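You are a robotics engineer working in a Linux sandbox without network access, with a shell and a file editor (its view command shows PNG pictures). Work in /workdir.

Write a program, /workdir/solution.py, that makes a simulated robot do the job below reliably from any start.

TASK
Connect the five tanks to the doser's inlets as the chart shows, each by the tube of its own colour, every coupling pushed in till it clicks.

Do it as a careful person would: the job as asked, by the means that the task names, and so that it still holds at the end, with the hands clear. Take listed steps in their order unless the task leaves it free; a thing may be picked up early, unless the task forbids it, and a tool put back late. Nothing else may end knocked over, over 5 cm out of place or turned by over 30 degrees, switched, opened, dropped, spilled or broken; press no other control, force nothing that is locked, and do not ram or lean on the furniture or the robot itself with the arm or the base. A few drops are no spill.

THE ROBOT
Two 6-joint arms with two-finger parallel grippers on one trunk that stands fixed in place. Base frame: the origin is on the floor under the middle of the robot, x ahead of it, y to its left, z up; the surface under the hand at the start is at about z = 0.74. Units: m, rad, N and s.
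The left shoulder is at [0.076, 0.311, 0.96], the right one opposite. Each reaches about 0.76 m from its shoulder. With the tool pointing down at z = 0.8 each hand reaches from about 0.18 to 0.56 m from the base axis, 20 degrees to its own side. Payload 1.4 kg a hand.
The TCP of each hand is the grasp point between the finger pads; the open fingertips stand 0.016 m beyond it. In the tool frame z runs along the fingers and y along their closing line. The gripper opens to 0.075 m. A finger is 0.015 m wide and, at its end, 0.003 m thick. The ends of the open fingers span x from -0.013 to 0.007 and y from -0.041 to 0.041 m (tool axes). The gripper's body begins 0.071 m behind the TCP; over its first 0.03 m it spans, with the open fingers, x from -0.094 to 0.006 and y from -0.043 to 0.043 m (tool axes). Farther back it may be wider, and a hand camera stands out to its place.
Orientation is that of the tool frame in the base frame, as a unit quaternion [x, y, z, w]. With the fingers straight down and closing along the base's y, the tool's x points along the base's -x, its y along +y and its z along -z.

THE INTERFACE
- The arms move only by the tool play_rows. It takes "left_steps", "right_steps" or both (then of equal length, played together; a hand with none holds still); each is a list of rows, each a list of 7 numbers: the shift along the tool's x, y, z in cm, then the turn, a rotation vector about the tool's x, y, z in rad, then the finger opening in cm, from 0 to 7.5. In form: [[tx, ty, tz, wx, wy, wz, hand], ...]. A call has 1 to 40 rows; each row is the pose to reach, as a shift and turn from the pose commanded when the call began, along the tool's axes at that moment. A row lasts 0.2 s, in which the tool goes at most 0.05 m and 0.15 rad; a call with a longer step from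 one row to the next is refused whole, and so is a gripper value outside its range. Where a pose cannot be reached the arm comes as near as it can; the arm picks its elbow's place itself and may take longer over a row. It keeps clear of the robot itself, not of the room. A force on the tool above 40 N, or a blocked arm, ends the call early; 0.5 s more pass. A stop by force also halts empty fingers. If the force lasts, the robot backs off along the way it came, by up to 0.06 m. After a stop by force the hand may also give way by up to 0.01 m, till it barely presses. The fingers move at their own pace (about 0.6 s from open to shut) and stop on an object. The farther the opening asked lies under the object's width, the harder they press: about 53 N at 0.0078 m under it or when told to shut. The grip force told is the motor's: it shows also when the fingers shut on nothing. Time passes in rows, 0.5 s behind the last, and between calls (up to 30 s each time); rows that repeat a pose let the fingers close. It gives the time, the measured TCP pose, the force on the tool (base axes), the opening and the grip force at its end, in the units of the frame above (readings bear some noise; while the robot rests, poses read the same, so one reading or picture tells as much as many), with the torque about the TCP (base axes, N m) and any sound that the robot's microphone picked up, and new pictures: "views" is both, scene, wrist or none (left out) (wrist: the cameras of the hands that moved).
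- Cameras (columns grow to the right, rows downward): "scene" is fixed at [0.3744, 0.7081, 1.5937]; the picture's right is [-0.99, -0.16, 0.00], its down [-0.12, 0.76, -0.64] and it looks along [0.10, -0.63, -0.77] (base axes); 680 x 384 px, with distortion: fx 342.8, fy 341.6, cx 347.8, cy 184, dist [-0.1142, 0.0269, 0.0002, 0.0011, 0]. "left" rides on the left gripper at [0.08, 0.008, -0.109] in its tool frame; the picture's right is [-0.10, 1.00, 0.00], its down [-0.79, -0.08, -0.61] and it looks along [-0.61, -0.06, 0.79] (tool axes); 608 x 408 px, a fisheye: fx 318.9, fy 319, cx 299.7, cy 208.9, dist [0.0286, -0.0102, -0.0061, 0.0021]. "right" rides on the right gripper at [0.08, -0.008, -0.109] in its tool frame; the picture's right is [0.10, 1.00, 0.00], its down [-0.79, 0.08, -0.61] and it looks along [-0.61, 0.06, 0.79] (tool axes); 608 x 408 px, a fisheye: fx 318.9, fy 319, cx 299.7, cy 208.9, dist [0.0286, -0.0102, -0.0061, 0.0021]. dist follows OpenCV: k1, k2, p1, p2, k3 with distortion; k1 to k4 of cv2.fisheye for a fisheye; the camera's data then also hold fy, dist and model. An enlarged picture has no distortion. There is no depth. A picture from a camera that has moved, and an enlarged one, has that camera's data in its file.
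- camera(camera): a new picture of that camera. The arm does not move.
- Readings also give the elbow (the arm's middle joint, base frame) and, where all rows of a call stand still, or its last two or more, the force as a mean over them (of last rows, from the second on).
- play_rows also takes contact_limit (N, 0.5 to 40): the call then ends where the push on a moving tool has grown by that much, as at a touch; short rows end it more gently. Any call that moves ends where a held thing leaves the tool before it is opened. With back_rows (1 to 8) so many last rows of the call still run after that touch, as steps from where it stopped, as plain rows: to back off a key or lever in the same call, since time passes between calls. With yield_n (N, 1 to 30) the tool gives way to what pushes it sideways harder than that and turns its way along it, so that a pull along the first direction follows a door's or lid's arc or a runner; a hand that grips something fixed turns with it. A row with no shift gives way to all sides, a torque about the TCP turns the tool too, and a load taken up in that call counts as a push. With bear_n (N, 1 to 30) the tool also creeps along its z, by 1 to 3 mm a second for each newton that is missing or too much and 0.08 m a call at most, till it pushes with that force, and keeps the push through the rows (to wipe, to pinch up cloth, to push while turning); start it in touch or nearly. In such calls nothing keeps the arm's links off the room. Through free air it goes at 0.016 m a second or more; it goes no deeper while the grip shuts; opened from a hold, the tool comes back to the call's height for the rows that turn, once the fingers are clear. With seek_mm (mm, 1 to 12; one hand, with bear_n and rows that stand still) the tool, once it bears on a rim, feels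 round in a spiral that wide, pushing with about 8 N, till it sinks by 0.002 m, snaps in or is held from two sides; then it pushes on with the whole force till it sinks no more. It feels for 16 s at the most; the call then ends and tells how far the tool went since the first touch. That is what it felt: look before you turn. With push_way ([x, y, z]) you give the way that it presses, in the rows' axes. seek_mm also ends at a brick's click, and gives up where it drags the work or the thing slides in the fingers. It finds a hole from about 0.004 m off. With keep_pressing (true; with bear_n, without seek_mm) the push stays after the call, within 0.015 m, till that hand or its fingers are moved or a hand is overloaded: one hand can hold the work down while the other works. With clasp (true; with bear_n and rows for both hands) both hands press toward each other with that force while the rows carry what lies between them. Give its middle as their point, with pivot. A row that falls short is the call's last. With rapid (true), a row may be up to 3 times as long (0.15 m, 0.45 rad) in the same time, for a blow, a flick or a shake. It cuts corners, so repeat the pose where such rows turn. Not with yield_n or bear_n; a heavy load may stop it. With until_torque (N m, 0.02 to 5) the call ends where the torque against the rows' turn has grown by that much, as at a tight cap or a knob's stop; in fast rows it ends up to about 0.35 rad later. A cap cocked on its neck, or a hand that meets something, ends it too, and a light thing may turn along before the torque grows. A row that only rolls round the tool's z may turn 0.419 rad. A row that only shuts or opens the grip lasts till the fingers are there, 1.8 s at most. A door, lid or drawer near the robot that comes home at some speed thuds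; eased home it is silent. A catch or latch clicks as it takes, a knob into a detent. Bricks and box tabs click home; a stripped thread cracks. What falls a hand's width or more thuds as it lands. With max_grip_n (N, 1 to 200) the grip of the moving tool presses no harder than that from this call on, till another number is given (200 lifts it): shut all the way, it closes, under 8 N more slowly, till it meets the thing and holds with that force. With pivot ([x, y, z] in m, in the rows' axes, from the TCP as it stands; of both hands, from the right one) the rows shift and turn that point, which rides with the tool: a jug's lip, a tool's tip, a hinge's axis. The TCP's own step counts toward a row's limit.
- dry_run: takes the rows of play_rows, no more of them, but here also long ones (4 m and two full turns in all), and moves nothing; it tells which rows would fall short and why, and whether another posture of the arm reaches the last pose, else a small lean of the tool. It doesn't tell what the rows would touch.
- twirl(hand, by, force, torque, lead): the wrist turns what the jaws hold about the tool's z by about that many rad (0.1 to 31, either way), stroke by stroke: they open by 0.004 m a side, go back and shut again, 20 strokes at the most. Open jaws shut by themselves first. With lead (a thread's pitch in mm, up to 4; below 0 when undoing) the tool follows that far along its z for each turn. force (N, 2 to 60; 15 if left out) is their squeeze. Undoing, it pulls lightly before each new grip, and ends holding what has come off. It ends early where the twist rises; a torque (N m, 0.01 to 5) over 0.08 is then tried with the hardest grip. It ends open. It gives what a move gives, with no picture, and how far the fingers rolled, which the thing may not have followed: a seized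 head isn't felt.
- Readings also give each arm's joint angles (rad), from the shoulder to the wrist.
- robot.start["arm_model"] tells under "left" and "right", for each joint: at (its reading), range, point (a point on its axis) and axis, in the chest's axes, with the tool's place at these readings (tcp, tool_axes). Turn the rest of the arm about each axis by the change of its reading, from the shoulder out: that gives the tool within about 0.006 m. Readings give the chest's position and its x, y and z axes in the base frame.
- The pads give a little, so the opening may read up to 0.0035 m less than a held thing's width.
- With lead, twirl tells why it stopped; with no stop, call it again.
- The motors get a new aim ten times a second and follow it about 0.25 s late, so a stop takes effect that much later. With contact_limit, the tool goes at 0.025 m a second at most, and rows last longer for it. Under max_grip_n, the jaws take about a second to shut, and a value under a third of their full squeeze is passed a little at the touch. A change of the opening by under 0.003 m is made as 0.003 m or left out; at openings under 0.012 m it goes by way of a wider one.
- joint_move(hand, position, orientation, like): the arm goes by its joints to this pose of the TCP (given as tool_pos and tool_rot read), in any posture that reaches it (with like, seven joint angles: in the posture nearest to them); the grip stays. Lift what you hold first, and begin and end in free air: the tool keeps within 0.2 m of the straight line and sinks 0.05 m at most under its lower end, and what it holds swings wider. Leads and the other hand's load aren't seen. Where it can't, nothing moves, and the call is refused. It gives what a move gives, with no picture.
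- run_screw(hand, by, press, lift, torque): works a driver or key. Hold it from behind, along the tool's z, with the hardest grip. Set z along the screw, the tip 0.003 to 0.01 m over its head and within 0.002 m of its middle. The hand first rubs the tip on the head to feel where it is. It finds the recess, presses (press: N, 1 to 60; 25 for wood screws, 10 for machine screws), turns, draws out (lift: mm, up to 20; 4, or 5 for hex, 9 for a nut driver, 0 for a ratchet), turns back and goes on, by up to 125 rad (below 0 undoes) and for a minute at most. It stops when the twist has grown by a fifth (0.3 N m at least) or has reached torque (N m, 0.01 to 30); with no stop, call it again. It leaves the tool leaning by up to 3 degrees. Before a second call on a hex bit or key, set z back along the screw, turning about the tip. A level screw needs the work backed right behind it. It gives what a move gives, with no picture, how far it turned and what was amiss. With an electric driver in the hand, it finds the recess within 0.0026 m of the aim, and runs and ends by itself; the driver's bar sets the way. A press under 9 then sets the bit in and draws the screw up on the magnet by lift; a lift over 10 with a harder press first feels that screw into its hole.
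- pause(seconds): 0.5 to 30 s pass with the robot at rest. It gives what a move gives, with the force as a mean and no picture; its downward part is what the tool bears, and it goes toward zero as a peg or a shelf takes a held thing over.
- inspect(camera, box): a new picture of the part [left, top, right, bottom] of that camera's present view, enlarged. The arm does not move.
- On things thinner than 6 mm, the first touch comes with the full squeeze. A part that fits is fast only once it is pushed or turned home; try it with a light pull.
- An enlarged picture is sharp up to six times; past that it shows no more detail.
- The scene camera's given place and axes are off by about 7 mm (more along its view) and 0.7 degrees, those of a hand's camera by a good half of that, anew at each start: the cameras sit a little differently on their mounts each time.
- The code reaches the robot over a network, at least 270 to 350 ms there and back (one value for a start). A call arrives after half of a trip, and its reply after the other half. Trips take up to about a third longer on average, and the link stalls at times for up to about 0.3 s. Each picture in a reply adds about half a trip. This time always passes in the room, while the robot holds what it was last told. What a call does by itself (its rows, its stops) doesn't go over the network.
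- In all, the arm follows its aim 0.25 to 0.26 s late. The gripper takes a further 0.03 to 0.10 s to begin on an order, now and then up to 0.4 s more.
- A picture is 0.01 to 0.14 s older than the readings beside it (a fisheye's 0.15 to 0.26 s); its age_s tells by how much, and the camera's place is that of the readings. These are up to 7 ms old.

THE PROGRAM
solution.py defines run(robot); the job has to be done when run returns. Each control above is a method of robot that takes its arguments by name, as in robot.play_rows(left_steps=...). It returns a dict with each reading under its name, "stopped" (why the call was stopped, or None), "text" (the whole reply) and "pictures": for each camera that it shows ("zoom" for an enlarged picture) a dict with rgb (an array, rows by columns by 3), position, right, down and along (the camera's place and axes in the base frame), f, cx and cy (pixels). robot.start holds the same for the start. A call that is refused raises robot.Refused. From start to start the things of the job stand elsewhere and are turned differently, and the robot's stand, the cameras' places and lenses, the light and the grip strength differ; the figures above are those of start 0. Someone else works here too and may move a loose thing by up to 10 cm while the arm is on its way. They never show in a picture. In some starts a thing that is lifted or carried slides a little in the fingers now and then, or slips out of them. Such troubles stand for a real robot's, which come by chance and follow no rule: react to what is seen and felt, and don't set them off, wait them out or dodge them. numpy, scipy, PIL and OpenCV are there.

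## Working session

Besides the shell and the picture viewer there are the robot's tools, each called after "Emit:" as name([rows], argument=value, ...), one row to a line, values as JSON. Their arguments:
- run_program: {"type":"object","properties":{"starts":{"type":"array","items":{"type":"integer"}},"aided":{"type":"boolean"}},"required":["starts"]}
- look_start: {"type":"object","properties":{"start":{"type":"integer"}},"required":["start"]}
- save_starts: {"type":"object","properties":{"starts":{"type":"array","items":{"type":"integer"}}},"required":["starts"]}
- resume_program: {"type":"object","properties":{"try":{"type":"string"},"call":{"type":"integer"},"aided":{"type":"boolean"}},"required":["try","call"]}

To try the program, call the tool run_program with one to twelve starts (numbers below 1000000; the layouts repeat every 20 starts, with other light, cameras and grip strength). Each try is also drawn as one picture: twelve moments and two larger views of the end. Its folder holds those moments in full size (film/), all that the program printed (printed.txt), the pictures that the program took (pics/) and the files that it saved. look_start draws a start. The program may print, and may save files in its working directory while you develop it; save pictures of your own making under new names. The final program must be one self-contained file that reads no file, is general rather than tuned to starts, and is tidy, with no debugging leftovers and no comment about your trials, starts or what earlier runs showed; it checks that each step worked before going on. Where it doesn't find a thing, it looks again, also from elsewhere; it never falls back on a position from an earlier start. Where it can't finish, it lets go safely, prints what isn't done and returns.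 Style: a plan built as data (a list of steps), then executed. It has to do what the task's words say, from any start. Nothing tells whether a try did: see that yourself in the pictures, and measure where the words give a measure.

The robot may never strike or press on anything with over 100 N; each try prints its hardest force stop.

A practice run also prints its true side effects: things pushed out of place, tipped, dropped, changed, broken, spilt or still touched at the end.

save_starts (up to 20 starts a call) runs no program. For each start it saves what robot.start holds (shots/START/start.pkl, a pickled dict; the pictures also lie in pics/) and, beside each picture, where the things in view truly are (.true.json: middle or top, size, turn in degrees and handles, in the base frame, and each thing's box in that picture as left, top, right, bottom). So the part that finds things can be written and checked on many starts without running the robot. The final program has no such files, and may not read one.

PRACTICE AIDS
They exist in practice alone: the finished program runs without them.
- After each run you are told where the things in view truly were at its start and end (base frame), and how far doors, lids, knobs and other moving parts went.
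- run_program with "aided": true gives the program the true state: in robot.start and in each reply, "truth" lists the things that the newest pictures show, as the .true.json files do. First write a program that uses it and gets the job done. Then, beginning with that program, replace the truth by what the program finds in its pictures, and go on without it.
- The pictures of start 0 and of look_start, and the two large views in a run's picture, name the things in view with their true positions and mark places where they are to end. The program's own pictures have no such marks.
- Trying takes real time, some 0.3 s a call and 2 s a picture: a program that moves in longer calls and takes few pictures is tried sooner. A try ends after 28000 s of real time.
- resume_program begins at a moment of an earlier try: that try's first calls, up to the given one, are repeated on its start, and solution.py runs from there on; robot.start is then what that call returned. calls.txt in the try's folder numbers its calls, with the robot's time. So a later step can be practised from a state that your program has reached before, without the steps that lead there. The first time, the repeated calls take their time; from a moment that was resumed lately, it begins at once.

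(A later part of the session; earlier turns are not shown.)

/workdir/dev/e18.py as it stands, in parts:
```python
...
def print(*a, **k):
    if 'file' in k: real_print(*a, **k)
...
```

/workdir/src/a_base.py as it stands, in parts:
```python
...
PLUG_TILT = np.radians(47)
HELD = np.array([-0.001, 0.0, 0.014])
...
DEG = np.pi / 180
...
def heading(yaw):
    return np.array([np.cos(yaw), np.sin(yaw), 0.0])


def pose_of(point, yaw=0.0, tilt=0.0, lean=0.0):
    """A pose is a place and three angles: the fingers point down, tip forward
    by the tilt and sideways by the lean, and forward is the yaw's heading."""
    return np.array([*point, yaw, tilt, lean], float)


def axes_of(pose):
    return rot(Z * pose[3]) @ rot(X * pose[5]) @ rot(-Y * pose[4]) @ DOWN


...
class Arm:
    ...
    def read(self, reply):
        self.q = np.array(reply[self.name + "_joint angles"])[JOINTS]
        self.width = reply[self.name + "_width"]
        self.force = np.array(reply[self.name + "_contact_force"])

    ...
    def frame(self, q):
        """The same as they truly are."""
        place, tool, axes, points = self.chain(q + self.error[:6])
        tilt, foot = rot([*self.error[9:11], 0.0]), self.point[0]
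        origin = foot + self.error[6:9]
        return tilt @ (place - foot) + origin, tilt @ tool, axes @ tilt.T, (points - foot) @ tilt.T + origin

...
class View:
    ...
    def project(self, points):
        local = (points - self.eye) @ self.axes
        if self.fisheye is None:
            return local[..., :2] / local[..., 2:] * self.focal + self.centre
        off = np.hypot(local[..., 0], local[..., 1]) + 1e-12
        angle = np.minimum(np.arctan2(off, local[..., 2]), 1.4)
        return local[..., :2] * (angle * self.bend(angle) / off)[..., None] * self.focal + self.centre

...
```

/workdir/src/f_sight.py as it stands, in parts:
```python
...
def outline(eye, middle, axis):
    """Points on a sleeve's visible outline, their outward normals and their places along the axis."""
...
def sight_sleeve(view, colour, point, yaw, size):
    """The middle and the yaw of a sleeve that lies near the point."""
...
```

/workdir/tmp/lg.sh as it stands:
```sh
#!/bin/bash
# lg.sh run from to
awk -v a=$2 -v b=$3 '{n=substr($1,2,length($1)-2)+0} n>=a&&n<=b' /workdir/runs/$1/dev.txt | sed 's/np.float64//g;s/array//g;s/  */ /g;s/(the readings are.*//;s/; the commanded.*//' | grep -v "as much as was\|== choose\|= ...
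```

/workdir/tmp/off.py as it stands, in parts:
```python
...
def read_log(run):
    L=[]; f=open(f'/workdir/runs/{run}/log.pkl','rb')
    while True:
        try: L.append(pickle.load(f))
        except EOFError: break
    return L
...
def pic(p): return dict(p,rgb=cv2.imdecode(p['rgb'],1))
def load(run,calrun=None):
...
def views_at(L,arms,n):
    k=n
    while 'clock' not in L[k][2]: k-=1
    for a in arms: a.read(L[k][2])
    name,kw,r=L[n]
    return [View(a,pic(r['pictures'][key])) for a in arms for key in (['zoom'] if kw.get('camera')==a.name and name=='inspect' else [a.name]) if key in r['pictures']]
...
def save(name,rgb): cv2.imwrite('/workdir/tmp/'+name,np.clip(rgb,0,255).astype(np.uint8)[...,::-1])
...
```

Emit:
run_program(starts=[25,27,30,32,35,36,37,38,39], aided=true)

```text
start 25: the program ran to its end; ended at 913 s after 527 calls; force stops 0; side effects: none; picture: runs/029_start25/film.png
truly, at the start (base frame, m): green tube middle [0.351, 0.08, 0.743]; green coupling middle [0.337, 0.373, 0.747], turned 0.0 degrees; green coupling middle [0.366, -0.213, 0.747], turned 3.0 degrees; yellow tube middle [0.41, 0.154, 0.743]; yellow coupling middle [0.402, 0.447, 0.747], turned 2.0 degrees; yellow coupling middle [0.418, -0.139, 0.747], turned 2.0 degrees; blue tube middle [0.274, 0.134, 0.743]; blue coupling middle [0.278, 0.427, 0.747], turned -1.0 degrees; blue coupling middle [0.268, -0.159, 0.747], turned -1.0 degrees; red tube middle [0.365, 0.186, 0.743]; red coupling middle [0.348, 0.479, 0.747], turned 3.0 degrees; red coupling middle [0.378, -0.107, 0.747], turned 3.0 degrees; purple tube middle [0.316, 0.164, 0.743]; purple coupling middle [0.314, 0.457, 0.747], turned 0.0 degrees; purple coupling middle [0.318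, -0.129, 0.747], turned 0.0 degrees; filter column middle [0.338, -0.679, 0.782], turned -180.0 degrees
truly, at the end (base frame, m): green tube middle [0.326, 0.229, 0.764]; green coupling middle [0.444, 0.419, 0.79], turned -90.0 degrees; green coupling middle [0.444, 0.035, 0.79], turned 90.0 degrees; yellow tube middle [0.308, 0.223, 0.762]; yellow coupling middle [0.444, 0.367, 0.79], turned -90.0 degrees; yellow coupling middle [0.444, 0.085, 0.79], turned 90.0 degrees; blue tube middle [0.323, 0.123, 0.77]; blue coupling middle [0.443, 0.315, 0.79], turned -89.0 degrees; blue coupling middle [0.444, -0.065, 0.79], turned 90.0 degrees; red tube middle [0.323, 0.078, 0.77]; red coupling middle [0.444, 0.263, 0.79], turned -90.0 degrees; red coupling middle [0.444, -0.115, 0.79], turned 90.0 degrees; purple tube middle [0.302, 0.099, 0.758]; purple coupling middle [0.444, 0.211, 0.79], turned -90.0 degrees; purple coupling middle [0.444, -0.015, 0.79], turned 90.0 degrees; filter column middle [0.338, -0.679, 0.782], turned -180.0 degrees
5 526 sy p P P g P P y P P b P P r P P

start 27: the program ran to its end; ended at 1435 s after 815 calls; force stops 10, the hardest at 52 N; side effects: none; picture: runs/029_start27/film.png
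truly, at the start (base frame, m): green tube middle [0.375, -0.032, 0.744]; green coupling middle [0.425, 0.256, 0.747], turned -13.0 degrees; green coupling middle [0.339, -0.323, 0.747], turned -8.0 degrees; yellow tube middle [0.436, 0.035, 0.743]; yellow coupling middle [0.446, 0.328, 0.747], turned -2.0 degrees; yellow coupling middle [0.429, -0.257, 0.747], turned -1.0 degrees; blue tube middle [0.266, 0.025, 0.743]; blue coupling middle [0.259, 0.318, 0.747], turned 1.0 degrees; blue coupling middle [0.272, -0.268, 0.747], turned 1.0 degrees; red tube middle [0.4, 0.169, 0.744]; red coupling middle [0.46, 0.456, 0.747], turned -11.0 degrees; red coupling middle [0.337, -0.117, 0.747], turned -17.0 degrees; purple tube middle [0.322, 0.07, 0.743]; purple coupling middle [0.34, 0.363, 0.747], turned -3.0 degrees; purple coupling middle [0.306, -0.222, 0.747], turned -3.0 degrees
truly, at the end (base frame, m): green tube middle [0.326, 0.128, 0.766]; green coupling middle [0.444, 0.319, 0.79], turned -89.0 degrees; green coupling middle [0.444, -0.065, 0.79], turned 90.0 degrees; yellow tube middle [0.308, 0.124, 0.76]; yellow coupling middle [0.444, 0.267, 0.79], turned -90.0 degrees; yellow coupling middle [0.444, -0.015, 0.79], turned 90.0 degrees; blue tube middle [0.321, 0.026, 0.767]; blue coupling middle [0.444, 0.215, 0.79], turned -90.0 degrees; blue coupling middle [0.441, -0.165, 0.789], turned 90.0 degrees; red tube middle [0.324, -0.025, 0.767]; red coupling middle [0.444, 0.163, 0.79], turned -90.0 degrees; red coupling middle [0.444, -0.215, 0.79], turned 90.0 degrees; purple tube middle [0.303, 0.002, 0.758]; purple coupling middle [0.444, 0.111, 0.79], turned -90.0 degrees; purple coupling middle [0.444, -0.115, 0.79], turned 90.0 degrees
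4 815 sr sy sr sy sr p P P sy sg y P P g P P r P P b P [761 plug: the blue coupling did not click into the doser] [763 lay: stopped in row 3 (right hand): the force on the tool passed ] [765 lay: stopped in row 3 (right hand): the force on the tool passed ] [767 lay: stopped in row 3 (right hand): the force on the tool passed ] [778 choose: no loose tube is seen] [787 choose: no loose tube is seen] [796 choose: no loose tube is seen] [805 choose: no loose tube is seen] [814 choose: no loose tube is seen]

start 30: the program ran to its end; ended at 1024 s after 613 calls; force stops 0; side effects: none; picture: runs/029_start30/film.png
truly, at the start (base frame, m): green tube middle [0.349, 0.027, 0.743]; green coupling middle [0.343, 0.32, 0.747], turned 1.0 degrees; green coupling middle [0.356, -0.266, 0.747], turned 1.0 degrees; yellow tube middle [0.423, 0.031, 0.743]; yellow coupling middle [0.423, 0.324, 0.747], turned 0.0 degrees; yellow coupling middle [0.424, -0.262, 0.747], turned 0.0 degrees; blue tube middle [0.288, 0.096, 0.743]; blue coupling middle [0.274, 0.389, 0.747], turned 3.0 degrees; blue coupling middle [0.302, -0.197, 0.747], turned 3.0 degrees; red tube middle [0.39, 0.125, 0.743]; red coupling middle [0.364, 0.417, 0.747], turned 5.0 degrees; red coupling middle [0.414, -0.167, 0.747], turned 4.0 degrees; purple tube middle [0.313, 0.226, 0.743]; purple coupling middle [0.317, 0.519, 0.747], turned -1.0 degrees; purple coupling middle [0.311, -0.067, 0.747], turned -1.0 degrees; filter column middle [0.338, -0.679, 0.782], turned -180.0 degrees
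truly, at the end (base frame, m): green tube middle [0.324, 0.228, 0.768]; green coupling middle [0.444, 0.419, 0.79], turned -89.0 degrees; green coupling middle [0.444, 0.035, 0.79], turned 90.0 degrees; yellow tube middle [0.31, 0.23, 0.758]; yellow coupling middle [0.444, 0.367, 0.79], turned -90.0 degrees; yellow coupling middle [0.444, 0.085, 0.79], turned 90.0 degrees; blue tube middle [0.324, 0.124, 0.763]; blue coupling middle [0.444, 0.315, 0.79], turned -89.0 degrees; blue coupling middle [0.444, -0.065, 0.79], turned 90.0 degrees; red tube middle [0.323, 0.077, 0.769]; red coupling middle [0.444, 0.263, 0.79], turned -90.0 degrees; red coupling middle [0.444, -0.115, 0.79], turned 90.0 degrees; purple tube middle [0.302, 0.099, 0.761]; purple coupling middle [0.444, 0.211, 0.79], turned -90.0 degrees; purple coupling middle [0.444, -0.015, 0.79], turned 90.0 degrees; filter column middle [0.338, -0.679, 0.782], turned -180.0 degrees
5 613 sg y P P b P P p P P r P P sg [451 take: the green coupling is not clearly seen] [468 take: the green coupling is not clearly seen] sg g P P

start 32: the program ran to its end; ended at 986 s after 591 calls; force stops 0; side effects: none; picture: runs/029_start32/film.png
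truly, at the start (base frame, m): green tube middle [0.348, -0.04, 0.744]; green coupling middle [0.34, 0.25, 0.747], turned 1.0 degrees; green coupling middle [0.29, -0.32, 0.747], turned -22.0 degrees; yellow tube middle [0.399, -0.056, 0.743]; yellow coupling middle [0.403, 0.237, 0.747], turned -1.0 degrees; yellow coupling middle [0.395, -0.349, 0.747], turned -1.0 degrees; blue tube middle [0.329, -0.148, 0.744]; blue coupling middle [0.262, 0.138, 0.747], turned 10.0 degrees; blue coupling middle [0.39, -0.435, 0.747], turned 11.0 degrees; red tube middle [0.377, 0.054, 0.743]; red coupling middle [0.376, 0.347, 0.747], turned 0.0 degrees; red coupling middle [0.376, -0.239, 0.747], turned 0.0 degrees; purple tube middle [0.304, 0.053, 0.743]; purple coupling middle [0.287, 0.34, 0.747], turned 16.0 degrees; purple coupling middle [0.297, -0.234, 0.747], turned 10.0 degrees
truly, at the end (base frame, m): green tube middle [0.327, 0.08, 0.764]; green coupling middle [0.444, 0.269, 0.79], turned -90.0 degrees; green coupling middle [0.444, -0.115, 0.79], turned 90.0 degrees; yellow tube middle [0.311, 0.067, 0.759]; yellow coupling middle [0.444, 0.217, 0.79], turned -90.0 degrees; yellow coupling middle [0.444, -0.065, 0.79], turned 90.0 degrees; blue tube middle [0.323, -0.024, 0.769]; blue coupling middle [0.444, 0.165, 0.79], turned -90.0 degrees; blue coupling middle [0.444, -0.215, 0.79], turned 90.0 degrees; red tube middle [0.323, -0.074, 0.768]; red coupling middle [0.444, 0.113, 0.79], turned -90.0 degrees; red coupling middle [0.444, -0.265, 0.79], turned 90.0 degrees; purple tube middle [0.302, -0.052, 0.76]; purple coupling middle [0.444, 0.061, 0.79], turned -90.0 degrees; purple coupling middle [0.444, -0.165, 0.79], turned 90.0 degrees
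5 591 sb y P P g P P sb p P P r P P b P P

start 35: the program ran to its end; ended at 1123 s after 647 calls; force stops 0; side effects: none; picture: runs/029_start35/film.png
truly, at the start (base frame, m): green tube middle [0.416, 0.171, 0.745]; green coupling middle [0.389, 0.462, 0.747], turned 9.0 degrees; green coupling middle [0.403, -0.12, 0.748], turned -7.0 degrees; yellow tube middle [0.402, 0.063, 0.747]; yellow coupling middle [0.423, 0.353, 0.747], turned 1.0 degrees; yellow coupling middle [0.337, -0.22, 0.747], turned -17.0 degrees; blue tube middle [0.319, 0.147, 0.743]; blue coupling middle [0.323, 0.44, 0.747], turned -1.0 degrees; blue coupling middle [0.314, -0.146, 0.747], turned -1.0 degrees; red tube middle [0.441, 0.232, 0.743]; red coupling middle [0.458, 0.524, 0.747], turned -4.0 degrees; red coupling middle [0.421, -0.06, 0.747], turned -3.0 degrees; purple tube middle [0.362, 0.254, 0.743]; purple coupling middle [0.359, 0.547, 0.747], turned 1.0 degrees; purple coupling middle [0.361, -0.04, 0.747], turned -2.0 degrees; filter column middle [0.388, -0.629, 0.782], turned -180.0 degrees
truly, at the end (base frame, m): green tube middle [0.375, 0.267, 0.767]; green coupling middle [0.494, 0.469, 0.79], turned -89.0 degrees; green coupling middle [0.494, 0.085, 0.79], turned 90.0 degrees; yellow tube middle [0.371, 0.234, 0.762]; yellow coupling middle [0.494, 0.417, 0.79], turned -89.0 degrees; yellow coupling middle [0.494, 0.135, 0.79], turned 91.0 degrees; blue tube middle [0.372, 0.175, 0.768]; blue coupling middle [0.494, 0.365, 0.79], turned -90.0 degrees; blue coupling middle [0.494, -0.015, 0.79], turned 90.0 degrees; red tube middle [0.373, 0.126, 0.769]; red coupling middle [0.494, 0.313, 0.79], turned -89.0 degrees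; red coupling middle [0.494, -0.065, 0.79], turned 91.0 degrees; purple tube middle [0.353, 0.156, 0.759]; purple coupling middle [0.494, 0.261, 0.79], turned -90.0 degrees; purple coupling middle [0.494, 0.035, 0.79], turned 90.0 degrees; filter column middle [0.388, -0.629, 0.782], turned -180.0 degrees
5 647 sy sy sr sy sb p P P g P P y P P b P P r P P

start 36: the program ran to its end; ended at 958 s after 517 calls; force stops 1, the hardest at 40 N; side effects: none; picture: runs/029_start36/film.png
truly, at the start (base frame, m): green tube middle [0.393, 0.114, 0.743]; green coupling middle [0.379, 0.406, 0.747], turned 3.0 degrees; green coupling middle [0.407, -0.179, 0.747], turned 3.0 degrees; yellow tube middle [0.488, 0.041, 0.743]; yellow coupling middle [0.482, 0.333, 0.747], turned 6.0 degrees; yellow coupling middle [0.48, -0.252, 0.747], turned -1.0 degrees; blue tube middle [0.343, 0.071, 0.743]; blue coupling middle [0.324, 0.364, 0.747], turned 4.0 degrees; blue coupling middle [0.361, -0.221, 0.747], turned 4.0 degrees; red tube middle [0.443, 0.26, 0.743]; red coupling middle [0.463, 0.553, 0.747], turned -2.0 degrees; red coupling middle [0.417, -0.032, 0.747], turned -3.0 degrees; purple tube middle [0.365, 0.262, 0.743]; purple coupling middle [0.363, 0.555, 0.747], turned 0.0 degrees; purple coupling middle [0.368, -0.031, 0.747], turned 0.0 degrees; filter column middle [0.388, -0.679, 0.782], turned -180.0 degrees
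truly, at the end (base frame, m): green tube middle [0.375, 0.229, 0.766]; green coupling middle [0.494, 0.419, 0.79], turned -90.0 degrees; green coupling middle [0.494, 0.035, 0.79], turned 89.0 degrees; yellow tube middle [0.359, 0.225, 0.758]; yellow coupling middle [0.494, 0.367, 0.79], turned -90.0 degrees; yellow coupling middle [0.494, 0.085, 0.79], turned 90.0 degrees; blue tube middle [0.374, 0.125, 0.767]; blue coupling middle [0.494, 0.315, 0.79], turned -89.0 degrees; blue coupling middle [0.494, -0.065, 0.79], turned 89.0 degrees; red tube middle [0.374, 0.078, 0.768]; red coupling middle [0.494, 0.263, 0.79], turned -90.0 degrees; red coupling middle [0.494, -0.115, 0.79], turned 90.0 degrees; purple tube middle [0.353, 0.097, 0.758]; purple coupling middle [0.494, 0.211, 0.79], turned -90.0 degrees; purple coupling middle [0.494, -0.015, 0.79], turned 91.0 degrees; filter column middle [0.388, -0.679, 0.782], turned -180.0 degrees
5 517 sy sy p P P y P P b P P g P P sr r P P

start 37: the program ran to its end; ended at 1060 s after 594 calls; force stops 2, the hardest at 40 N; side effects: none; picture: runs/029_start37/film.png
truly, at the start (base frame, m): green tube middle [0.344, -0.029, 0.743]; green coupling middle [0.324, 0.263, 0.747], turned 1.0 degrees; green coupling middle [0.358, -0.321, 0.747], turned 4.0 degrees; yellow tube middle [0.41, 0.035, 0.743]; yellow coupling middle [0.4, 0.328, 0.747], turned 3.0 degrees; yellow coupling middle [0.422, -0.258, 0.747], turned 2.0 degrees; blue tube middle [0.277, 0.06, 0.743]; blue coupling middle [0.265, 0.353, 0.747], turned 2.0 degrees; blue coupling middle [0.288, -0.232, 0.747], turned 2.0 degrees; red tube middle [0.382, 0.078, 0.744]; red coupling middle [0.355, 0.369, 0.747],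 turned 4.0 degrees; red coupling middle [0.377, -0.213, 0.747], turned -5.0 degrees; purple tube middle [0.368, 0.205, 0.744]; purple coupling middle [0.409, 0.495, 0.747], turned -4.0 degrees; purple coupling middle [0.304, -0.081, 0.748], turned -15.0 degrees; filter column middle [0.338, -0.729, 0.782], turned -180.0 degrees
truly, at the end (base frame, m): green tube middle [0.326, 0.174, 0.764]; green coupling middle [0.444, 0.369, 0.79], turned -89.0 degrees; green coupling middle [0.444, -0.015, 0.79], turned 91.0 degrees; yellow tube middle [0.307, 0.186, 0.758]; yellow coupling middle [0.443, 0.317, 0.79], turned -90.0 degrees; yellow coupling middle [0.444, 0.035, 0.79], turned 90.0 degrees; blue tube middle [0.334, 0.094, 0.766]; blue coupling middle [0.444, 0.265, 0.79], turned -90.0 degrees; blue coupling middle [0.444, -0.115, 0.79], turned 90.0 degrees; red tube middle [0.336, 0.046, 0.765]; red coupling middle [0.444, 0.213, 0.79], turned -90.0 degrees; red coupling middle [0.444, -0.165, 0.79], turned 89.0 degrees; purple tube middle [0.336, -0.017, 0.773]; purple coupling middle [0.444, 0.161, 0.79], turned -89.0 degrees; purple coupling middle [0.444, -0.065, 0.79], turned 91.0 degrees; filter column middle [0.338, -0.729, 0.782], turned -180.0 degrees
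5 594 sg r P P sy y P P sp b P P p P P sg g P P

start 38: the program ran to its end; ended at 1106 s after 671 calls; force stops 0; side effects: none; picture: runs/029_start38/film.png
truly, at the start (base frame, m): green tube middle [0.393, 0.029, 0.744]; green coupling middle [0.377, 0.32, 0.747], turned 4.0 degrees; green coupling middle [0.429, -0.261, 0.747], turned 11.0 degrees; yellow tube middle [0.474, 0.096, 0.743]; yellow coupling middle [0.469, 0.388, 0.747], turned 1.0 degrees; yellow coupling middle [0.479, -0.198, 0.747], turned 1.0 degrees; blue tube middle [0.328, 0.065, 0.743]; blue coupling middle [0.325, 0.358, 0.747], turned 1.0 degrees; blue coupling middle [0.33, -0.228, 0.747], turned 0.0 degrees; red tube middle [0.413, 0.141, 0.748]; red coupling middle [0.313, 0.415, 0.747], turned 31.0 degrees; red coupling middle [0.492, -0.141, 0.747], turned 18.0 degrees; purple tube middle [0.39, 0.287, 0.743]; purple coupling middle [0.43, 0.577, 0.747], turned -7.0 degrees; purple coupling middle [0.353, -0.004, 0.747], turned -8.0 degrees; filter column middle [0.388, -0.679, 0.782], turned -180.0 degrees
truly, at the end (base frame, m): green tube middle [0.374, 0.229, 0.766]; green coupling middle [0.494, 0.419, 0.79], turned -90.0 degrees; green coupling middle [0.494, 0.035, 0.79], turned 90.0 degrees; yellow tube middle [0.364, 0.228, 0.762]; yellow coupling middle [0.494, 0.367, 0.79], turned -90.0 degrees; yellow coupling middle [0.494, 0.085, 0.79], turned 90.0 degrees; blue tube middle [0.374, 0.125, 0.765]; blue coupling middle [0.494, 0.315, 0.79], turned -90.0 degrees; blue coupling middle [0.494, -0.065, 0.79], turned 90.0 degrees; red tube middle [0.378, 0.074, 0.764]; red coupling middle [0.494, 0.263, 0.79], turned 90.0 degrees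; red coupling middle [0.494, -0.115, 0.79], turned -90.0 degrees; purple tube middle [0.351, 0.1, 0.762]; purple coupling middle [0.494, 0.211, 0.79], turned -91.0 degrees; purple coupling middle [0.494, -0.015, 0.79], turned 91.0 degrees; filter column middle [0.388, -0.679, 0.782], turned -180.0 degrees
5 671 sr sy r P P sb sg y P P b P P sg [465 take: the green coupling is not clearly seen] g P P sp p P P

start 39: the program ran to its end; ended at 1139 s after 672 calls; force stops 1, the hardest at 40 N; side effects: none; picture: runs/029_start39/film.png
truly, at the start (base frame, m): green tube middle [0.397, 0.088, 0.743]; green coupling middle [0.393, 0.381, 0.747], turned 1.0 degrees; green coupling middle [0.401, -0.205, 0.747], turned 1.0 degrees; yellow tube middle [0.462, 0.073, 0.744]; yellow coupling middle [0.47, 0.363, 0.748], turned -7.0 degrees; yellow coupling middle [0.462, -0.219, 0.747], turned 2.0 degrees; blue tube middle [0.323, 0.133, 0.743]; blue coupling middle [0.323, 0.426, 0.747], turned 0.0 degrees; blue coupling middle [0.323, -0.16, 0.747], turned 0.0 degrees; red tube middle [0.468, 0.195, 0.743]; red coupling middle [0.455, 0.487, 0.747], turned -5.0 degrees; red coupling middle [0.485, -0.096, 0.747], turned 1.0 degrees; purple tube middle [0.364, 0.18, 0.743]; purple coupling middle [0.363, 0.473, 0.747], turned 0.0 degrees; purple coupling middle [0.366, -0.113, 0.747], turned 0.0 degrees; filter column middle [0.388, -0.679, 0.782], turned -180.0 degrees
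truly, at the end (base frame, m): green tube middle [0.376, 0.226, 0.772]; green coupling middle [0.494, 0.419, 0.79], turned 91.0 degrees; green coupling middle [0.494, 0.035, 0.79], turned -89.0 degrees; yellow tube middle [0.358, 0.224, 0.761]; yellow coupling middle [0.494, 0.367, 0.79], turned -90.0 degrees; yellow coupling middle [0.493, 0.085, 0.79], turned 90.0 degrees; blue tube middle [0.373, 0.124, 0.766]; blue coupling middle [0.494, 0.315, 0.79], turned -90.0 degrees; blue coupling middle [0.494, -0.065, 0.79], turned 90.0 degrees; red tube middle [0.374, 0.075, 0.768]; red coupling middle [0.493, 0.263, 0.79], turned -89.0 degrees; red coupling middle [0.494, -0.115, 0.79], turned 90.0 degrees; purple tube middle [0.352, 0.101, 0.759]; purple coupling middle [0.494, 0.211, 0.79], turned -90.0 degrees; purple coupling middle [0.494, -0.015, 0.79], turned 90.0 degrees; filter column middle [0.388, -0.679, 0.782], turned -180.0 degrees
5 672 p P P sr sy b [213 regrasp: the blue tube has moved] L b P P y P P r P P sg sg g P P
```

```bash
cd /workdir && tmp/lg.sh 029_start27 715 762 150 | grep -v "== \|laying\|sight_sleeve" | sed 's/the force on the tool passed its limit/force/' | head -48
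```

```text
[715] press 24 False 47 aim [ 476.6 -163.8 792.3] at [ 470.3 -163.8 791.2] [-9.5 -1.6 6.9]
[716] !! ['stopped in row 8 (right hand): force at 40 N 
[716] press 26 False 52 aim [ 476.6 -163.8 792.3] at [ 473.3 -163.3 791.7] [ 0.3 0.7 -0.5]
[717] press 26 False 44 aim [ 476.6 -163.8 792.3] at [ 474.3 -163. 790.6] [-8.7 0.7 4.5]
[718] press 28 False 56 aim [ 476.6 -163.8 792.3] at [ 473.7 -162.9 792.4] [-11.8 -1.1 14.4]
[719] !! ['stopped in row 11 (right hand): the arm was blocked (hand on something outside)
[719] press 32 False 49 aim [ 476.6 -163.8 792.3] at [ 474.1 -163.7 792.5] [-3. 0.5 0.8]
[720] press 7 False 47 aim [ 465.6 -163.9 791.8] at [ 468.9 -163.7 793.3] [-5. 0.8 -3.2]
[721] press 24 False 47 aim [ 476.6 -163.9 791.8] at [ 471.4 -163.2 791.3] [-13.3 -0.9 12.2]
[722] press 26 False 52 aim [ 476.6 -163.9 791.8] at [ 473.7 -162.8 791.5] [-8.3 -0.2 8.1]
[723] press 26 False 44 aim [ 476.6 -163.9 791.8] at [ 474.4 -162.6 790.7] [-10.8 0.9 7.9]
[724] press 28 False 56 aim [ 476.6 -163.9 791.8] at [ 473.3 -163.9 792. ] [-11.3 -0.7 12.2]
[725] !! ['stopped in row 10 (right hand): the arm was blocked (hand on something outside)
[725] press 32 False 49 aim [ 476.6 -163.9 791.8] at [ 474.4 -163.2 793.1] [-5.1 -0.3 2. ]
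[726] press 7 False 47 aim [ 465.6 -163.9 793.5] at [ 474.5 -163.3 794. ] [-3.6 0.4 -4.6]
[727] press 24 False 47 aim [ 476.6 -163.8 793.5] at [ 473.9 -163.1 792.1] [-7.3 -0.8 4.5]
[728] press 26 False 52 aim [ 476.6 -163.8 793.5] at [ 474.3 -163.4 792.5] [-8.5 0.3 8. ]
[729] press 26 False 44 aim [ 476.6 -163.8 793.5] at [ 474.1 -163.7 790.3] [-7.5 1. 4.2]
[730] press 28 False 56 aim [ 476.6 -163.8 793.5] at [ 474.1 -163.3 793.1] [-11.6 -0.3 10.2]
[731] !! ['stopped in row 11 (right hand): the arm was blocked (hand on something outside)
[731] press 32 False 49 aim [ 476.6 -163.8 793.5] at [ 473.8 -163.1 792.5] [-3.6 0.1 1.7]
[732] press 7 False 47 aim [ 465.6 -164.2 789. ] at [ 469.3 -163.6 793.4] [-5.8 1.6 -0.8]
[733] press 24 False 47 aim [ 476.6 -164.1 789. ] at [ 470.8 -163.4 791.2] [-15.1 -1.9 13.9]
[734] press 26 False 52 aim [ 476.6 -164.1 789. ] at [ 473.9 -163.2 791.8] [-12.5 -1.2 11.2]
[735] press 26 False 44 aim [ 476.6 -164.1 789. ] at [ 474.5 -163.1 790.9] [-10.9 1.2 8.2]
[736] press 28 False 56 aim [ 476.6 -164.1 789. ] at [ 474.2 -163.9 793. ] [-14.8 -0.6 14.7]
[737] !! ['stopped in row 11 (right hand): the arm was blocked (hand on something outside)
[737] press 32 False 49 aim [ 476.6 -164.1 789. ] at [ 474. -163. 792.2] [-1.7 0.8 0.8]
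[738] press 7 False 47 aim [ 465.6 -161.7 788.9] at [ 471.1 -163.6 792.9] [-9.5 -0.8 3.2]
[739] press 24 False 47 aim [ 476.6 -161.7 788.9] at [ 471.6 -163.4 791.4] [-14.9 -1.7 14. ]
[740] press 26 False 52 aim [ 476.6 -161.7 788.9] at [ 474. -163.7 791.6] [-11.2 -0.5 9. ]
[741] press 26 False 44 aim [ 476.6 -161.7 788.9] at [ 474.3 -163.1 789.8] [-12.2 -0.6 10.7]
[742] press 28 False 56 aim [ 476.6 -161.7 788.9] at [ 474.2 -163.3 792.3] [-14.6 -1.1 15.6]
[743] !! ['stopped in row 11 (right hand): the arm was blocked (hand on something outside)
[743] press 32 False 49 aim [ 476.6 -161.7 788.9] at [ 474.1 -162.7 792.5] [-2.9 0.6 1.2]
[744] press 7 False 47 aim [ 465.6 -165. 788.3] at [ 465.5 -163.6 791.6] [-17.1 -0.6 7.4]
[745] press 24 False 47 aim [ 476.6 -165. 788.3] at [ 472.6 -163.5 790.7] [-10.9 -0.6 10.5]
[746] !! ['stopped in row 9 (right hand): force at 42 N 
[746] press 26 False 52 aim [ 476.6 -165. 788.3] at [ 473.4 -163.4 791.3] [-4.7 -0.1 2.9]
[747] press 26 False 44 aim [ 476.6 -165. 788.3] at [ 473.8 -163.6 789.6] [-10.7 0.5 6.6]
[748] press 28 False 56 aim [ 476.6 -165. 788.3] at [ 474.3 -163.2 792.3] [-15.7 -2.9 17. ]
[749] !! ['stopped in row 10 (right hand): force at 41 N 
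[749] press 32 False 49 aim [ 476.6 -165. 788.3] at [ 473.4 -163.3 791.3] [-4.1 -0.4 3.8]
[750] press 7 False 47 aim [ 465.6 -164.3 793.7] at [ 467. -163.6 792.6] [-5.7 1. -2.8]
[751] press 24 False 47 aim [ 476.6 -164.3 793.7] at [ 470.8 -163.7 791.3] [-13.1 -2.4 11. ]
[752] press 26 False 52 aim [ 476.6 -164.3 793.7] at [ 474.1 -163.6 792.1] [-6.8 0.8 5.4]
[753] press 26 False 44 aim [ 476.6 -164.3 793.7] at [ 473.9 -163.3 789.8] [-6. 1.7 3.1]
[754] press 28 False 56 aim [ 476.6 -164.3 793.7] at [ 473.6 -164. 791.5] [-12.7 -0.5 13.2]
```

```bash
cd /workdir && tmp/lg.sh 029_start27 690 715 170 | grep -v "== \|laying\|sight_sleeve" | tail -12; python - <<'EOF'
exec(open('/workdir/tmp/off.py').read())
L=read_log('029_start27'); last=None
for n,(nm,kw,r) in enumerate(L):
    c=[t for t in r.get('truth',[]) if t['name']=='blue coupling' and t['centre'][1]<0]
    if 708<n<745 and c: print(n,c[0]['centre'],c[0]['yaw'],c[0]['tilt'],r['right_width'],r['right_finger_force'],end='; ')
n=max(k for k in range(715) if 'zoom' in L[k][2]['pictures'])
a=cv2.resize(pic(L[n][2]['pictures']['zoom'])['rgb'],(400,400),interpolation=cv2.INTER_AREA)
s=pic(L[762][2]['pictures']['scene'])['rgb'][40:240,250:450]
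save('a.jpg',np.hstack([a,cv2.resize(s,(400,400),interpolation=cv2.INTER_CUBIC)]))
EOF
```

```text
[706] press 7 False 55 aim [ 463.4 -163.7 777.5] at [ 463.6 -163.4 778.2] [-10.7 -1. 2.9]
[707] sight_hole [ 463.6 -163.7 792.1] [ 0. -0. 2.6]
[707] sight_held [3.3 0.9 5.9] tilt 46.7 yaw 0.1 at [ 438. -163. 780.3] true ([431, -165, 779], 93.0, 99)
[708] press 7 False 47 aim [ 465.6 -163.9 791.7] at [ 466.4 -163.8 791.3] [-6.6 -0.5 -2.6]
[709] press 24 False 47 aim [ 476.6 -163.9 791.7] at [ 473.4 -162.9 789.5] [-6.8 -1.2 5.5]
[710] press 26 False 52 aim [ 476.6 -163.9 791.7] at [ 474. -162.8 791.6] [-3.8 0.2 6.1]
[711] press 26 False 44 aim [ 476.6 -163.9 791.7] at [ 474.1 -163.2 790.2] [-6.5 -0.8 4.8]
[712] press 28 False 56 aim [ 476.6 -163.9 791.7] at [ 473.7 -162.5 792.7] [-6.7 -0.7 7.9]
[713] !! ['stopped in row 11 (right hand): the arm was blocked (hand on something outside)
[713] press 32 False 49 aim [ 476.6 -163.9 791.7] at [ 473.4 -163.2 791.6] [ 0.1 -0.9 -0.9]
[714] press 7 False 47 aim [ 465.6 -163.8 792.3] at [ 467.1 -163.6 792.7] [-6.6 0.6 -1.6]
[715] press 24 False 47 aim [ 476.6 -163.8 792.3] at [ 470.3 -163.8 791.2] [-9.5 -1.6 6.9]
709 [0.442, -0.165, 0.79] 91.0 90 0.0132 56.5; 710 [0.442, -0.165, 0.789] 92.0 94 0.0132 56.0; 711 [0.442, -0.165, 0.791] 90.0 87 0.0132 56.3; 712 [0.442, -0.165, 0.789] 92.0 94 0.0132 56.7; 713 [0.442, -0.165, 0.791] 90.0 88 0.0132 56.0; 714 [0.434, -0.165, 0.791] 90.0 88 0.0132 56.2; 715 [0.438, -0.165, 0.791] 90.0 87 0.0132 55.8; 716 [0.442, -0.165, 0.79] 91.0 91 0.0132 56.4; 717 [0.442, -0.165, 0.791] 89.0 86 0.0132 56.4; 718 [0.442, -0.165, 0.789] 92.0 94 0.0132 56.5; 719 [0.442, -0.165, 0.791] 89.0 87 0.0132 56.0; 720 [0.435, -0.165, 0.791] 90.0 87 0.0132 55.6; 721 [0.439, -0.165, 0.791] 90.0 86 0.0132 55.9; 722 [0.442, -0.165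, 0.79] 91.0 91 0.0132 55.8; 723 [0.442, -0.165, 0.791] 89.0 86 0.0132 55.9; 724 [0.442, -0.165, 0.789] 91.0 94 0.0132 55.7; 725 [0.442, -0.165, 0.791] 89.0 87 0.0132 56.0; 726 [0.441, -0.165, 0.791] 89.0 87 0.0132 55.9; 727 [0.441, -0.165, 0.791] 89.0 86 0.0132 56.1; 728 [0.442, -0.165, 0.79] 91.0 90 0.0132 56.0; 729 [0.442, -0.165, 0.791] 89.0 86 0.0132 55.7; 730 [0.442, -0.165, 0.789] 92.0 94 0.0132 56.5; 731 [0.442, -0.165, 0.791] 89.0 88 0.0132 55.6; 732 [0.436, -0.165, 0.791] 89.0 87 0.0132 55.5; 733 [0.438, -0.165, 0.792] 90.0 86 0.0132 55.6; 734 [0.442, -0.165, 0.79] 91.0 91 0.0132 56.2; 735 [0.442, -0.165, 0.791] 89.0 86 0.0132 56.4; 736 [0.442, -0.165, 0.789] 91.0 94 0.0132 56.2; 737 [0.442, -0.165, 0.791] 90.0 88 0.0132 56.4; 738 [0.437, -0.165, 0.791] 89.0 87 0.0132 55.9; 739 [0.439, -0.165, 0.791] 90.0 86 0.0132 55.7; 740 [0.442, -0.165, 0.79] 91.0 90 0.0132 55.8; 741 [0.442, -0.165, 0.791] 89.0 86 0.0132 56.0; 742 [0.442, -0.165, 0.789] 91.0 94 0.0132 55.7; 743 [0.442, -0.165, 0.791] 90.0 88 0.0132 56.6; 744 [0.432, -0.166, 0.79] 90.0 87 0.0132 56.6; 
```

View /workdir/tmp/a.jpg

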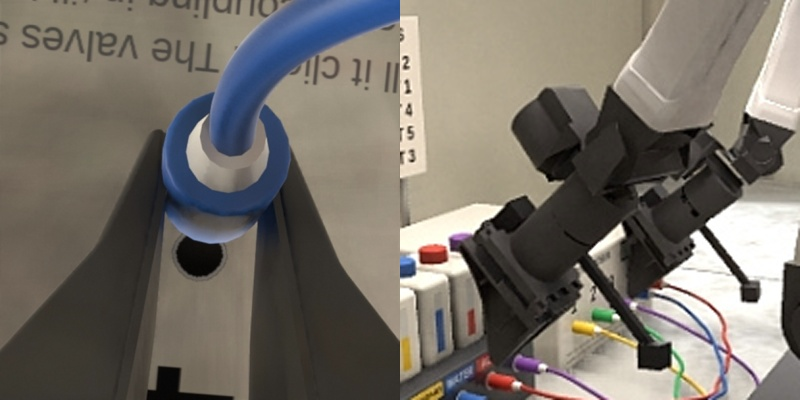

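```bash
cd /workdir && tmp/lg.sh 029_start27 640 706 170 | grep "grip\|sight_sleeve r\|sight_held\|plan_c\|== \(lift\|pres\|regr\|plug\)"| tail -14; python - <<'EOF'
exec(open('/workdir/tmp/off.py').read())
import re
L,arms,bench=load('029_start27'); a=arms[1]
for n,(nm,kw,r) in enumerate(L):
    c=[t for t in r.get('truth',[]) if t['name']=='blue coupling' and t['centre'][1]<0.05]
    if 668<n<706 and c and 'clock' in r:
        a.read(r); p,R=a.frame(a.q)[:2]; l=(c[0]['centre']-p)@R*1000
        if a.width<0.015: print(n,l.round().astype(int).tolist(),c[0]['tilt'],end='; ')
print()
V=[]
for f in glob.glob('runs/02[89]*/dev.txt'):
    for line in open(f):
        m=re.search(r'sight_held \[ *(\S+) +(\S+) +(\S+) *\] tilt (\S+)',line)
        if m: V.append([float(x) for x in m.groups()])
V=np.array(V); aim,_,up=axes_of(pose_of(HELD,0,PLUG_TILT)); o=V[:,:3]-HELD*1000
print(aim,up,len(V)); print(np.percentile(np.c_[o@aim,o@up,V[:,3]],[0,1,5,25,50,75,95,99,100],axis=0).T)
EOF
```

```text
[649] sight_sleeve r [ 275.7 -263.3 749.6] -83 true ([271, -266, 748], 7.0, 90)
[654] sight_sleeve r [ 274.6 -264.1 748.8] -83 true ([271, -266, 748], 7.0, 90)
[661] grip [('l', 0.0132, ([238.9, 310.3, 760. ]), 47), ('r', 0.0135, ([ 269.3, -261.9, 756.2]), 0)]
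[665] == lift
[669] == regrasp
[680] sight_sleeve r [ 339.8 -397.2 750.3] -83 true ([335, -398, 748], 7.0, 90)
[682] sight_sleeve r [ 340.8 -405.2 751.7] -83 true ([335, -398, 748], 7.0, 90)
[688] grip [('r', 0.0132, ([ 338.7, -395.8, 756. ]), 47)]
[691] == present
[695] == plug
[696] sight_held [-2.7 0. 12.8] tilt 47.1 yaw 0.4 at [400.5 219. 793.8] true ([402, 215, 790], -90.0, 90)
[698] sight_held [-2.9 -0. 13.1] tilt 47.1 yaw 0.3 at [431.3 218.9 780.4] true ([430, 213, 776], -90.0, 90)
[704] == plug
[705] sight_held [4.5 0.8 7.4] tilt 54.9 yaw -0.6 at [ 395.8 -163.9 788.1] true ([389, -166, 789], 90.0, 91)
670 [-5, -6, 8] 91; 671 [-6, -5, 9] 91; 672 [-6, -4, 8] 91; 673 [-5, -4, 9] 91; 688 [5, -4, 8] 90; 689 [4, -5, 9] 90; 690 [5, -5, 7] 90; 692 [6, -5, 8] 90; 693 [8, -3, 4] 90; 694 [6, -1, 4] 91; 697 [7, -2, 4] 91; 699 [5, -1, 4] 91; 700 [6, -1, 4] 91; 701 [6, -1, 4] 91; 702 [7, -1, 4] 91; 703 [7, -1, 4] 91; 
[-0.7  0.   0.7] [-0.7  0.  -0.7] 296
[[ -8.9  -4.4  -2.1  -0.8   0.1   1.    2.4   3.    3.3]
 [-11.9   0.4   1.5   2.    2.3   2.6   3.2   4.1   5.7]
 [ 42.6  43.2  45.5  46.4  46.7  47.3  49.9  54.1  55. ]]
```

```bash
cd /workdir && cat > tmp/sl_set.py <<'EOF'
exec(open('tmp/off.py').read())
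import re,types
def views(run):
    L,arms,bench=load(run); out=[]
    for name,n,a in pickle.load(open(f'runs/{run}/args.pkl','rb')):
        if name!='sight_sleeve': continue
        v=views_at(L,arms,n)[0]; k=n
        while not L[k][2].get('truth'): k-=1
        cs=[t for t in L[k][2]['truth'] if t['name']==a[0]+' coupling']
        if not cs: continue
        t=min(cs,key=lambda t:np.linalg.norm(np.array(t['centre'])-a[1]))
        v.arm=types.SimpleNamespace(balance=v.arm.balance,name=v.arm.name,hidden=v.arm.hidden.astype(np.uint8)); v.whole.arm=v.arm; v.whole.raw=None
        v.raw=cv2.imencode('.jpg',v.raw,[cv2.IMWRITE_JPEG_QUALITY,97,cv2.IMWRITE_JPEG_SAMPLING_FACTOR,cv2.IMWRITE_JPEG_SAMPLING_FACTOR_444])[1]; v.arm.hidden=None
        out.append((run,n,v,a,t))
    return out
S=[h for p in sys.argv[1:] for d in sorted(glob.glob('runs/'+p+'*')) for h in views(os.path.basename(d))]
pickle.dump(S,open('tmp/sl.pkl','wb')); print(len(S))
EOF
python tmp/sl_set.py 028 029
cat > tmp/sl_test.py <<'EOF'
exec(open('tmp/off.py').read())
import types
from multiprocessing import Pool
S=pickle.load(open('tmp/sl.pkl','rb'))
f0=fit_sleeve
def fit_sleeve(*a):
    r=f0(*a); AG.append(r[2]); return r
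AG=[]
def one(i):
    run,n,v,a,t=S[i]; v.raw=cv2.imdecode(v.raw,1); AG.clear()
    try: m,y=sight_sleeve(v,*a)
    except Trouble as e: return None,max(AG,default=0),0
    return m,max(AG),y
R=Pool(2).map(one,range(len(S)),20)
# local bias from the median of the same run and arm nearby
E=np.array([(m+0.003*heading(y)-t['centre'])*1000 if m is not None else [np.nan]*3 for (m,_,y),(_,_,_,_,t) in zip(R,S)])
bad=[];res=[]
for i,(run,n,v,a,t) in enumerate(S):
    near=[j for j,s in enumerate(S) if s[0]==run and s[2].arm.name==v.arm.name]
    e=E[i]-np.nanmedian(E[near],0); dy=((R[i][2]/DEG-t['yaw'])%180)-90
    res.append([*e,dy])
    if not np.abs(e[:2]).max()<4.5 or abs(dy)>7 or R[i][1]<0.5: bad.append(i); print(run[2:],n,a[0][0],e,round(dy),round(R[i][1],2),t['tilt'],round(t['centre'][2]*1000),end=' | ')
print('\n',len(bad),len(S),np.nanpercentile(np.abs(res),[50,95],axis=0))
ims=[]
for i in bad[:18]:
    run,n,v,a,t=S[i]; v.raw=cv2.imdecode(v.raw,1); im=np.ascontiguousarray(v.raw)
    if R[i][0] is not None:
        for p in v.project(outline(v.eye,R[i][0],heading(R[i][2]))[0]): cv2.circle(im,p.astype(int).tolist(),2,(255,255,0),-1)
    im=cv2.resize(im,(215,215),interpolation=cv2.INTER_AREA); cv2.putText(im,f'{run[-2:]}:{n}',(3,14),0,.5,(255,0,0),1); ims.append(im)
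while len(ims)%6: ims.append(ims[0]*0)
save('a.jpg',np.vstack([np.hstack(ims[k:k+6]) for k in range(0,len(ims),6)]))
EOF
python tmp/sl_test.py
```

```text
655
8_start1 336 g [ 0.1 -6.1  1.5] 0 1.0 90 748 | 8_start1 418 y [-0.2  5.1 -0.8] -1 1.0 81 749 | 8_start1 439 y [-0.8 -6.2  1.6] 0 1.0 90 747 | 8_start1 495 p [ 4.9 -1.9 -2.4] -1 1.0 90 748 | 8_start1 521 p [ 0.  -5.9  0.6] 0 1.0 90 748 | 8_start1 628 r [-0.1 -4.6  1.1] 0 1.0 90 748 | 8_start1 727 b [-1.2 -4.8  1.1] 0 1.0 90 748 | 8_start11 34 p [-0.   4.9  1.6] -1 1.0 90 747 | 8_start11 296 y [ 1.1  7.1 -1.3] -2 0.98 80 749 | 8_start11 372 b [0.  4.5 1.9] -1 1.0 90 748 | 8_start3 223 r [0.1 5.1 1.3] 1 1.0 85 748 | 8_start7 767 g [nan nan nan] -13 0 93 748 | 8_start7 819 g [nan nan nan] 35 0.26 69 751 | 8_start7 841 g [nan nan nan] -59 0 14 651 | 8_start7 886 g [3.3 3.6 2.1] -84 0.4 90 748 | 8_start7 913 g [ 2.1 -2.2  0.1] -7 0.64 68 751 | 8_start7 940 g [nan nan nan] 65 0.27 68 751 | 8_start7 994 g [-1.   5.4 -2.4] 14 0.69 68 751 | 8_start7 1048 g [-2.   1.2 -0.6] -17 0.51 56 755 | 8_start7 1102 g [-8.8  8.5 -6.3] -14 0.52 57 755 | 8_start7 1104 g [nan nan nan] 70 0.27 57 755 | 8_start8 375 y [ 2.2 -5.  -1.3] 0 1.0 90 748 | 9_start25 61 p [ 0.9  7.  -1. ] 0 1.0 90 747 | 9_start25 66 p [ 2.3  7.3 -0.2] 0 1.0 90 747 | 9_start25 220 y [ 2.5  5.7 -3.6] 0 1.0 90 748 | 9_start25 421 r [ 2.8  7.  -1.8] -1 1.0 90 748 | 9_start25 426 r [ 2.9  5.4 -2.3] -1 1.0 90 748 | 9_start27 682 b [ 1.4 -8.   3. ] 0 0.4 90 748 | 9_start30 238 p [ 1.1  7.5 -0.7] 0 1.0 90 748 | 9_start30 243 p [ 0.9  8.4 -0.4] 0 1.0 90 748 | 9_start30 451 g [nan nan nan] -84 0.29 90 748 | 9_start30 468 g [nan nan nan] -84 0.29 90 748 | 9_start35 377 y [-0.5  4.1 -0.6] -17 1.0 82 749 | 9_start35 381 y [0.4 1.2 2.9] -15 1.0 82 749 | 9_start35 498 b [ 0.5 -4.5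 -1.1] 0 1.0 90 748 | 9_start37 200 y [ 0.4  5.9 -1.5] -1 1.0 82 749 | 9_start38 465 g [nan nan nan] -90 0.27 90 748 | 9_start38 565 p [-5.4  3.7  0.9] 1 1.0 90 748 | 9_start38 599 p [-5.   4.   1.8] 0 1.0 90 747 | 9_start39 119 r [-2.3  4.5 -0.2] 0 1.0 90 747 | 9_start39 213 b [ 26.9 -62.3   0.9] -24 0.54 90 748 | 9_start39 350 y [ 0.1  4.5 -1.6] 0 1.0 90 748 | 
 42 655 [[0.8 1.  1.  0.4]
 [3.  4.3 3.  1.2]]
```

View /workdir/tmp/a.jpg

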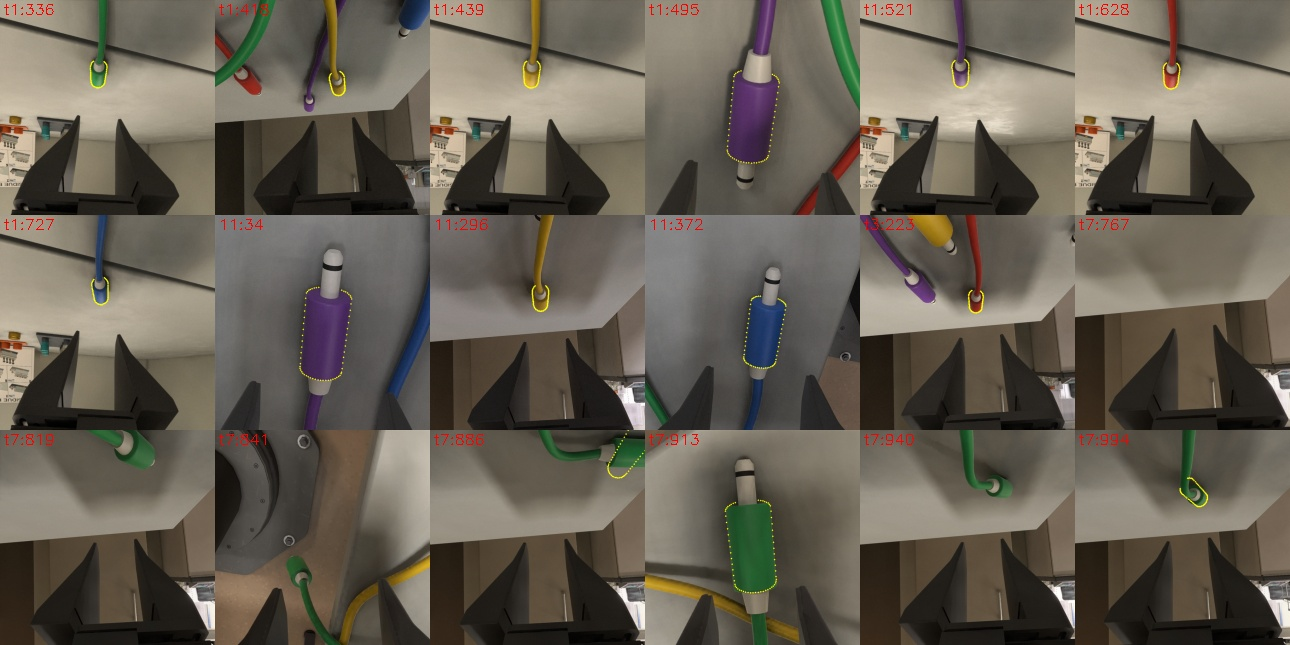

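```bash
cd /workdir && sed -i "s/if not np.abs(e\[:2\]).max()<4.5 or abs(dy)>7 or R\[i\]\[1\]<0.5:/if (not np.abs(e[:2]).max()<9 or R[i][1]<0.8) and not (run=='028_start7' and n>760):/" tmp/sl_test.py && python tmp/sl_test.py
```

```text
9_start27 680 b [ 0.5 -0.9  1.2] 0 0.66 90 748 | 9_start27 682 b [ 1.4 -8.   3. ] 0 0.4 90 748 | 9_start30 447 g [-1.5  3.4 -1. ] -1 0.65 90 748 | 9_start30 451 g [nan nan nan] -84 0.29 90 748 | 9_start30 468 g [nan nan nan] -84 0.29 90 748 | 9_start36 352 g [-0.5 -0.1 -0.1] 1 0.77 90 748 | 9_start36 357 g [-0.6  0.6  0.5] 1 0.77 90 748 | 9_start38 465 g [nan nan nan] -90 0.27 90 748 | 9_start38 478 g [-0.   1.2 -0.7] 0 0.79 90 748 | 9_start39 213 b [ 26.9 -62.3   0.9] -24 0.54 90 748 | 9_start39 592 g [-0.6  0.2 -0.2] 0 0.76 92 748 | 9_start39 597 g [-0.5 -1.1  1.2] 0 0.77 92 748 | 
 12 655 [[0.8 1.  1.  0.4]
 [3.  4.3 3.  1.2]]
```

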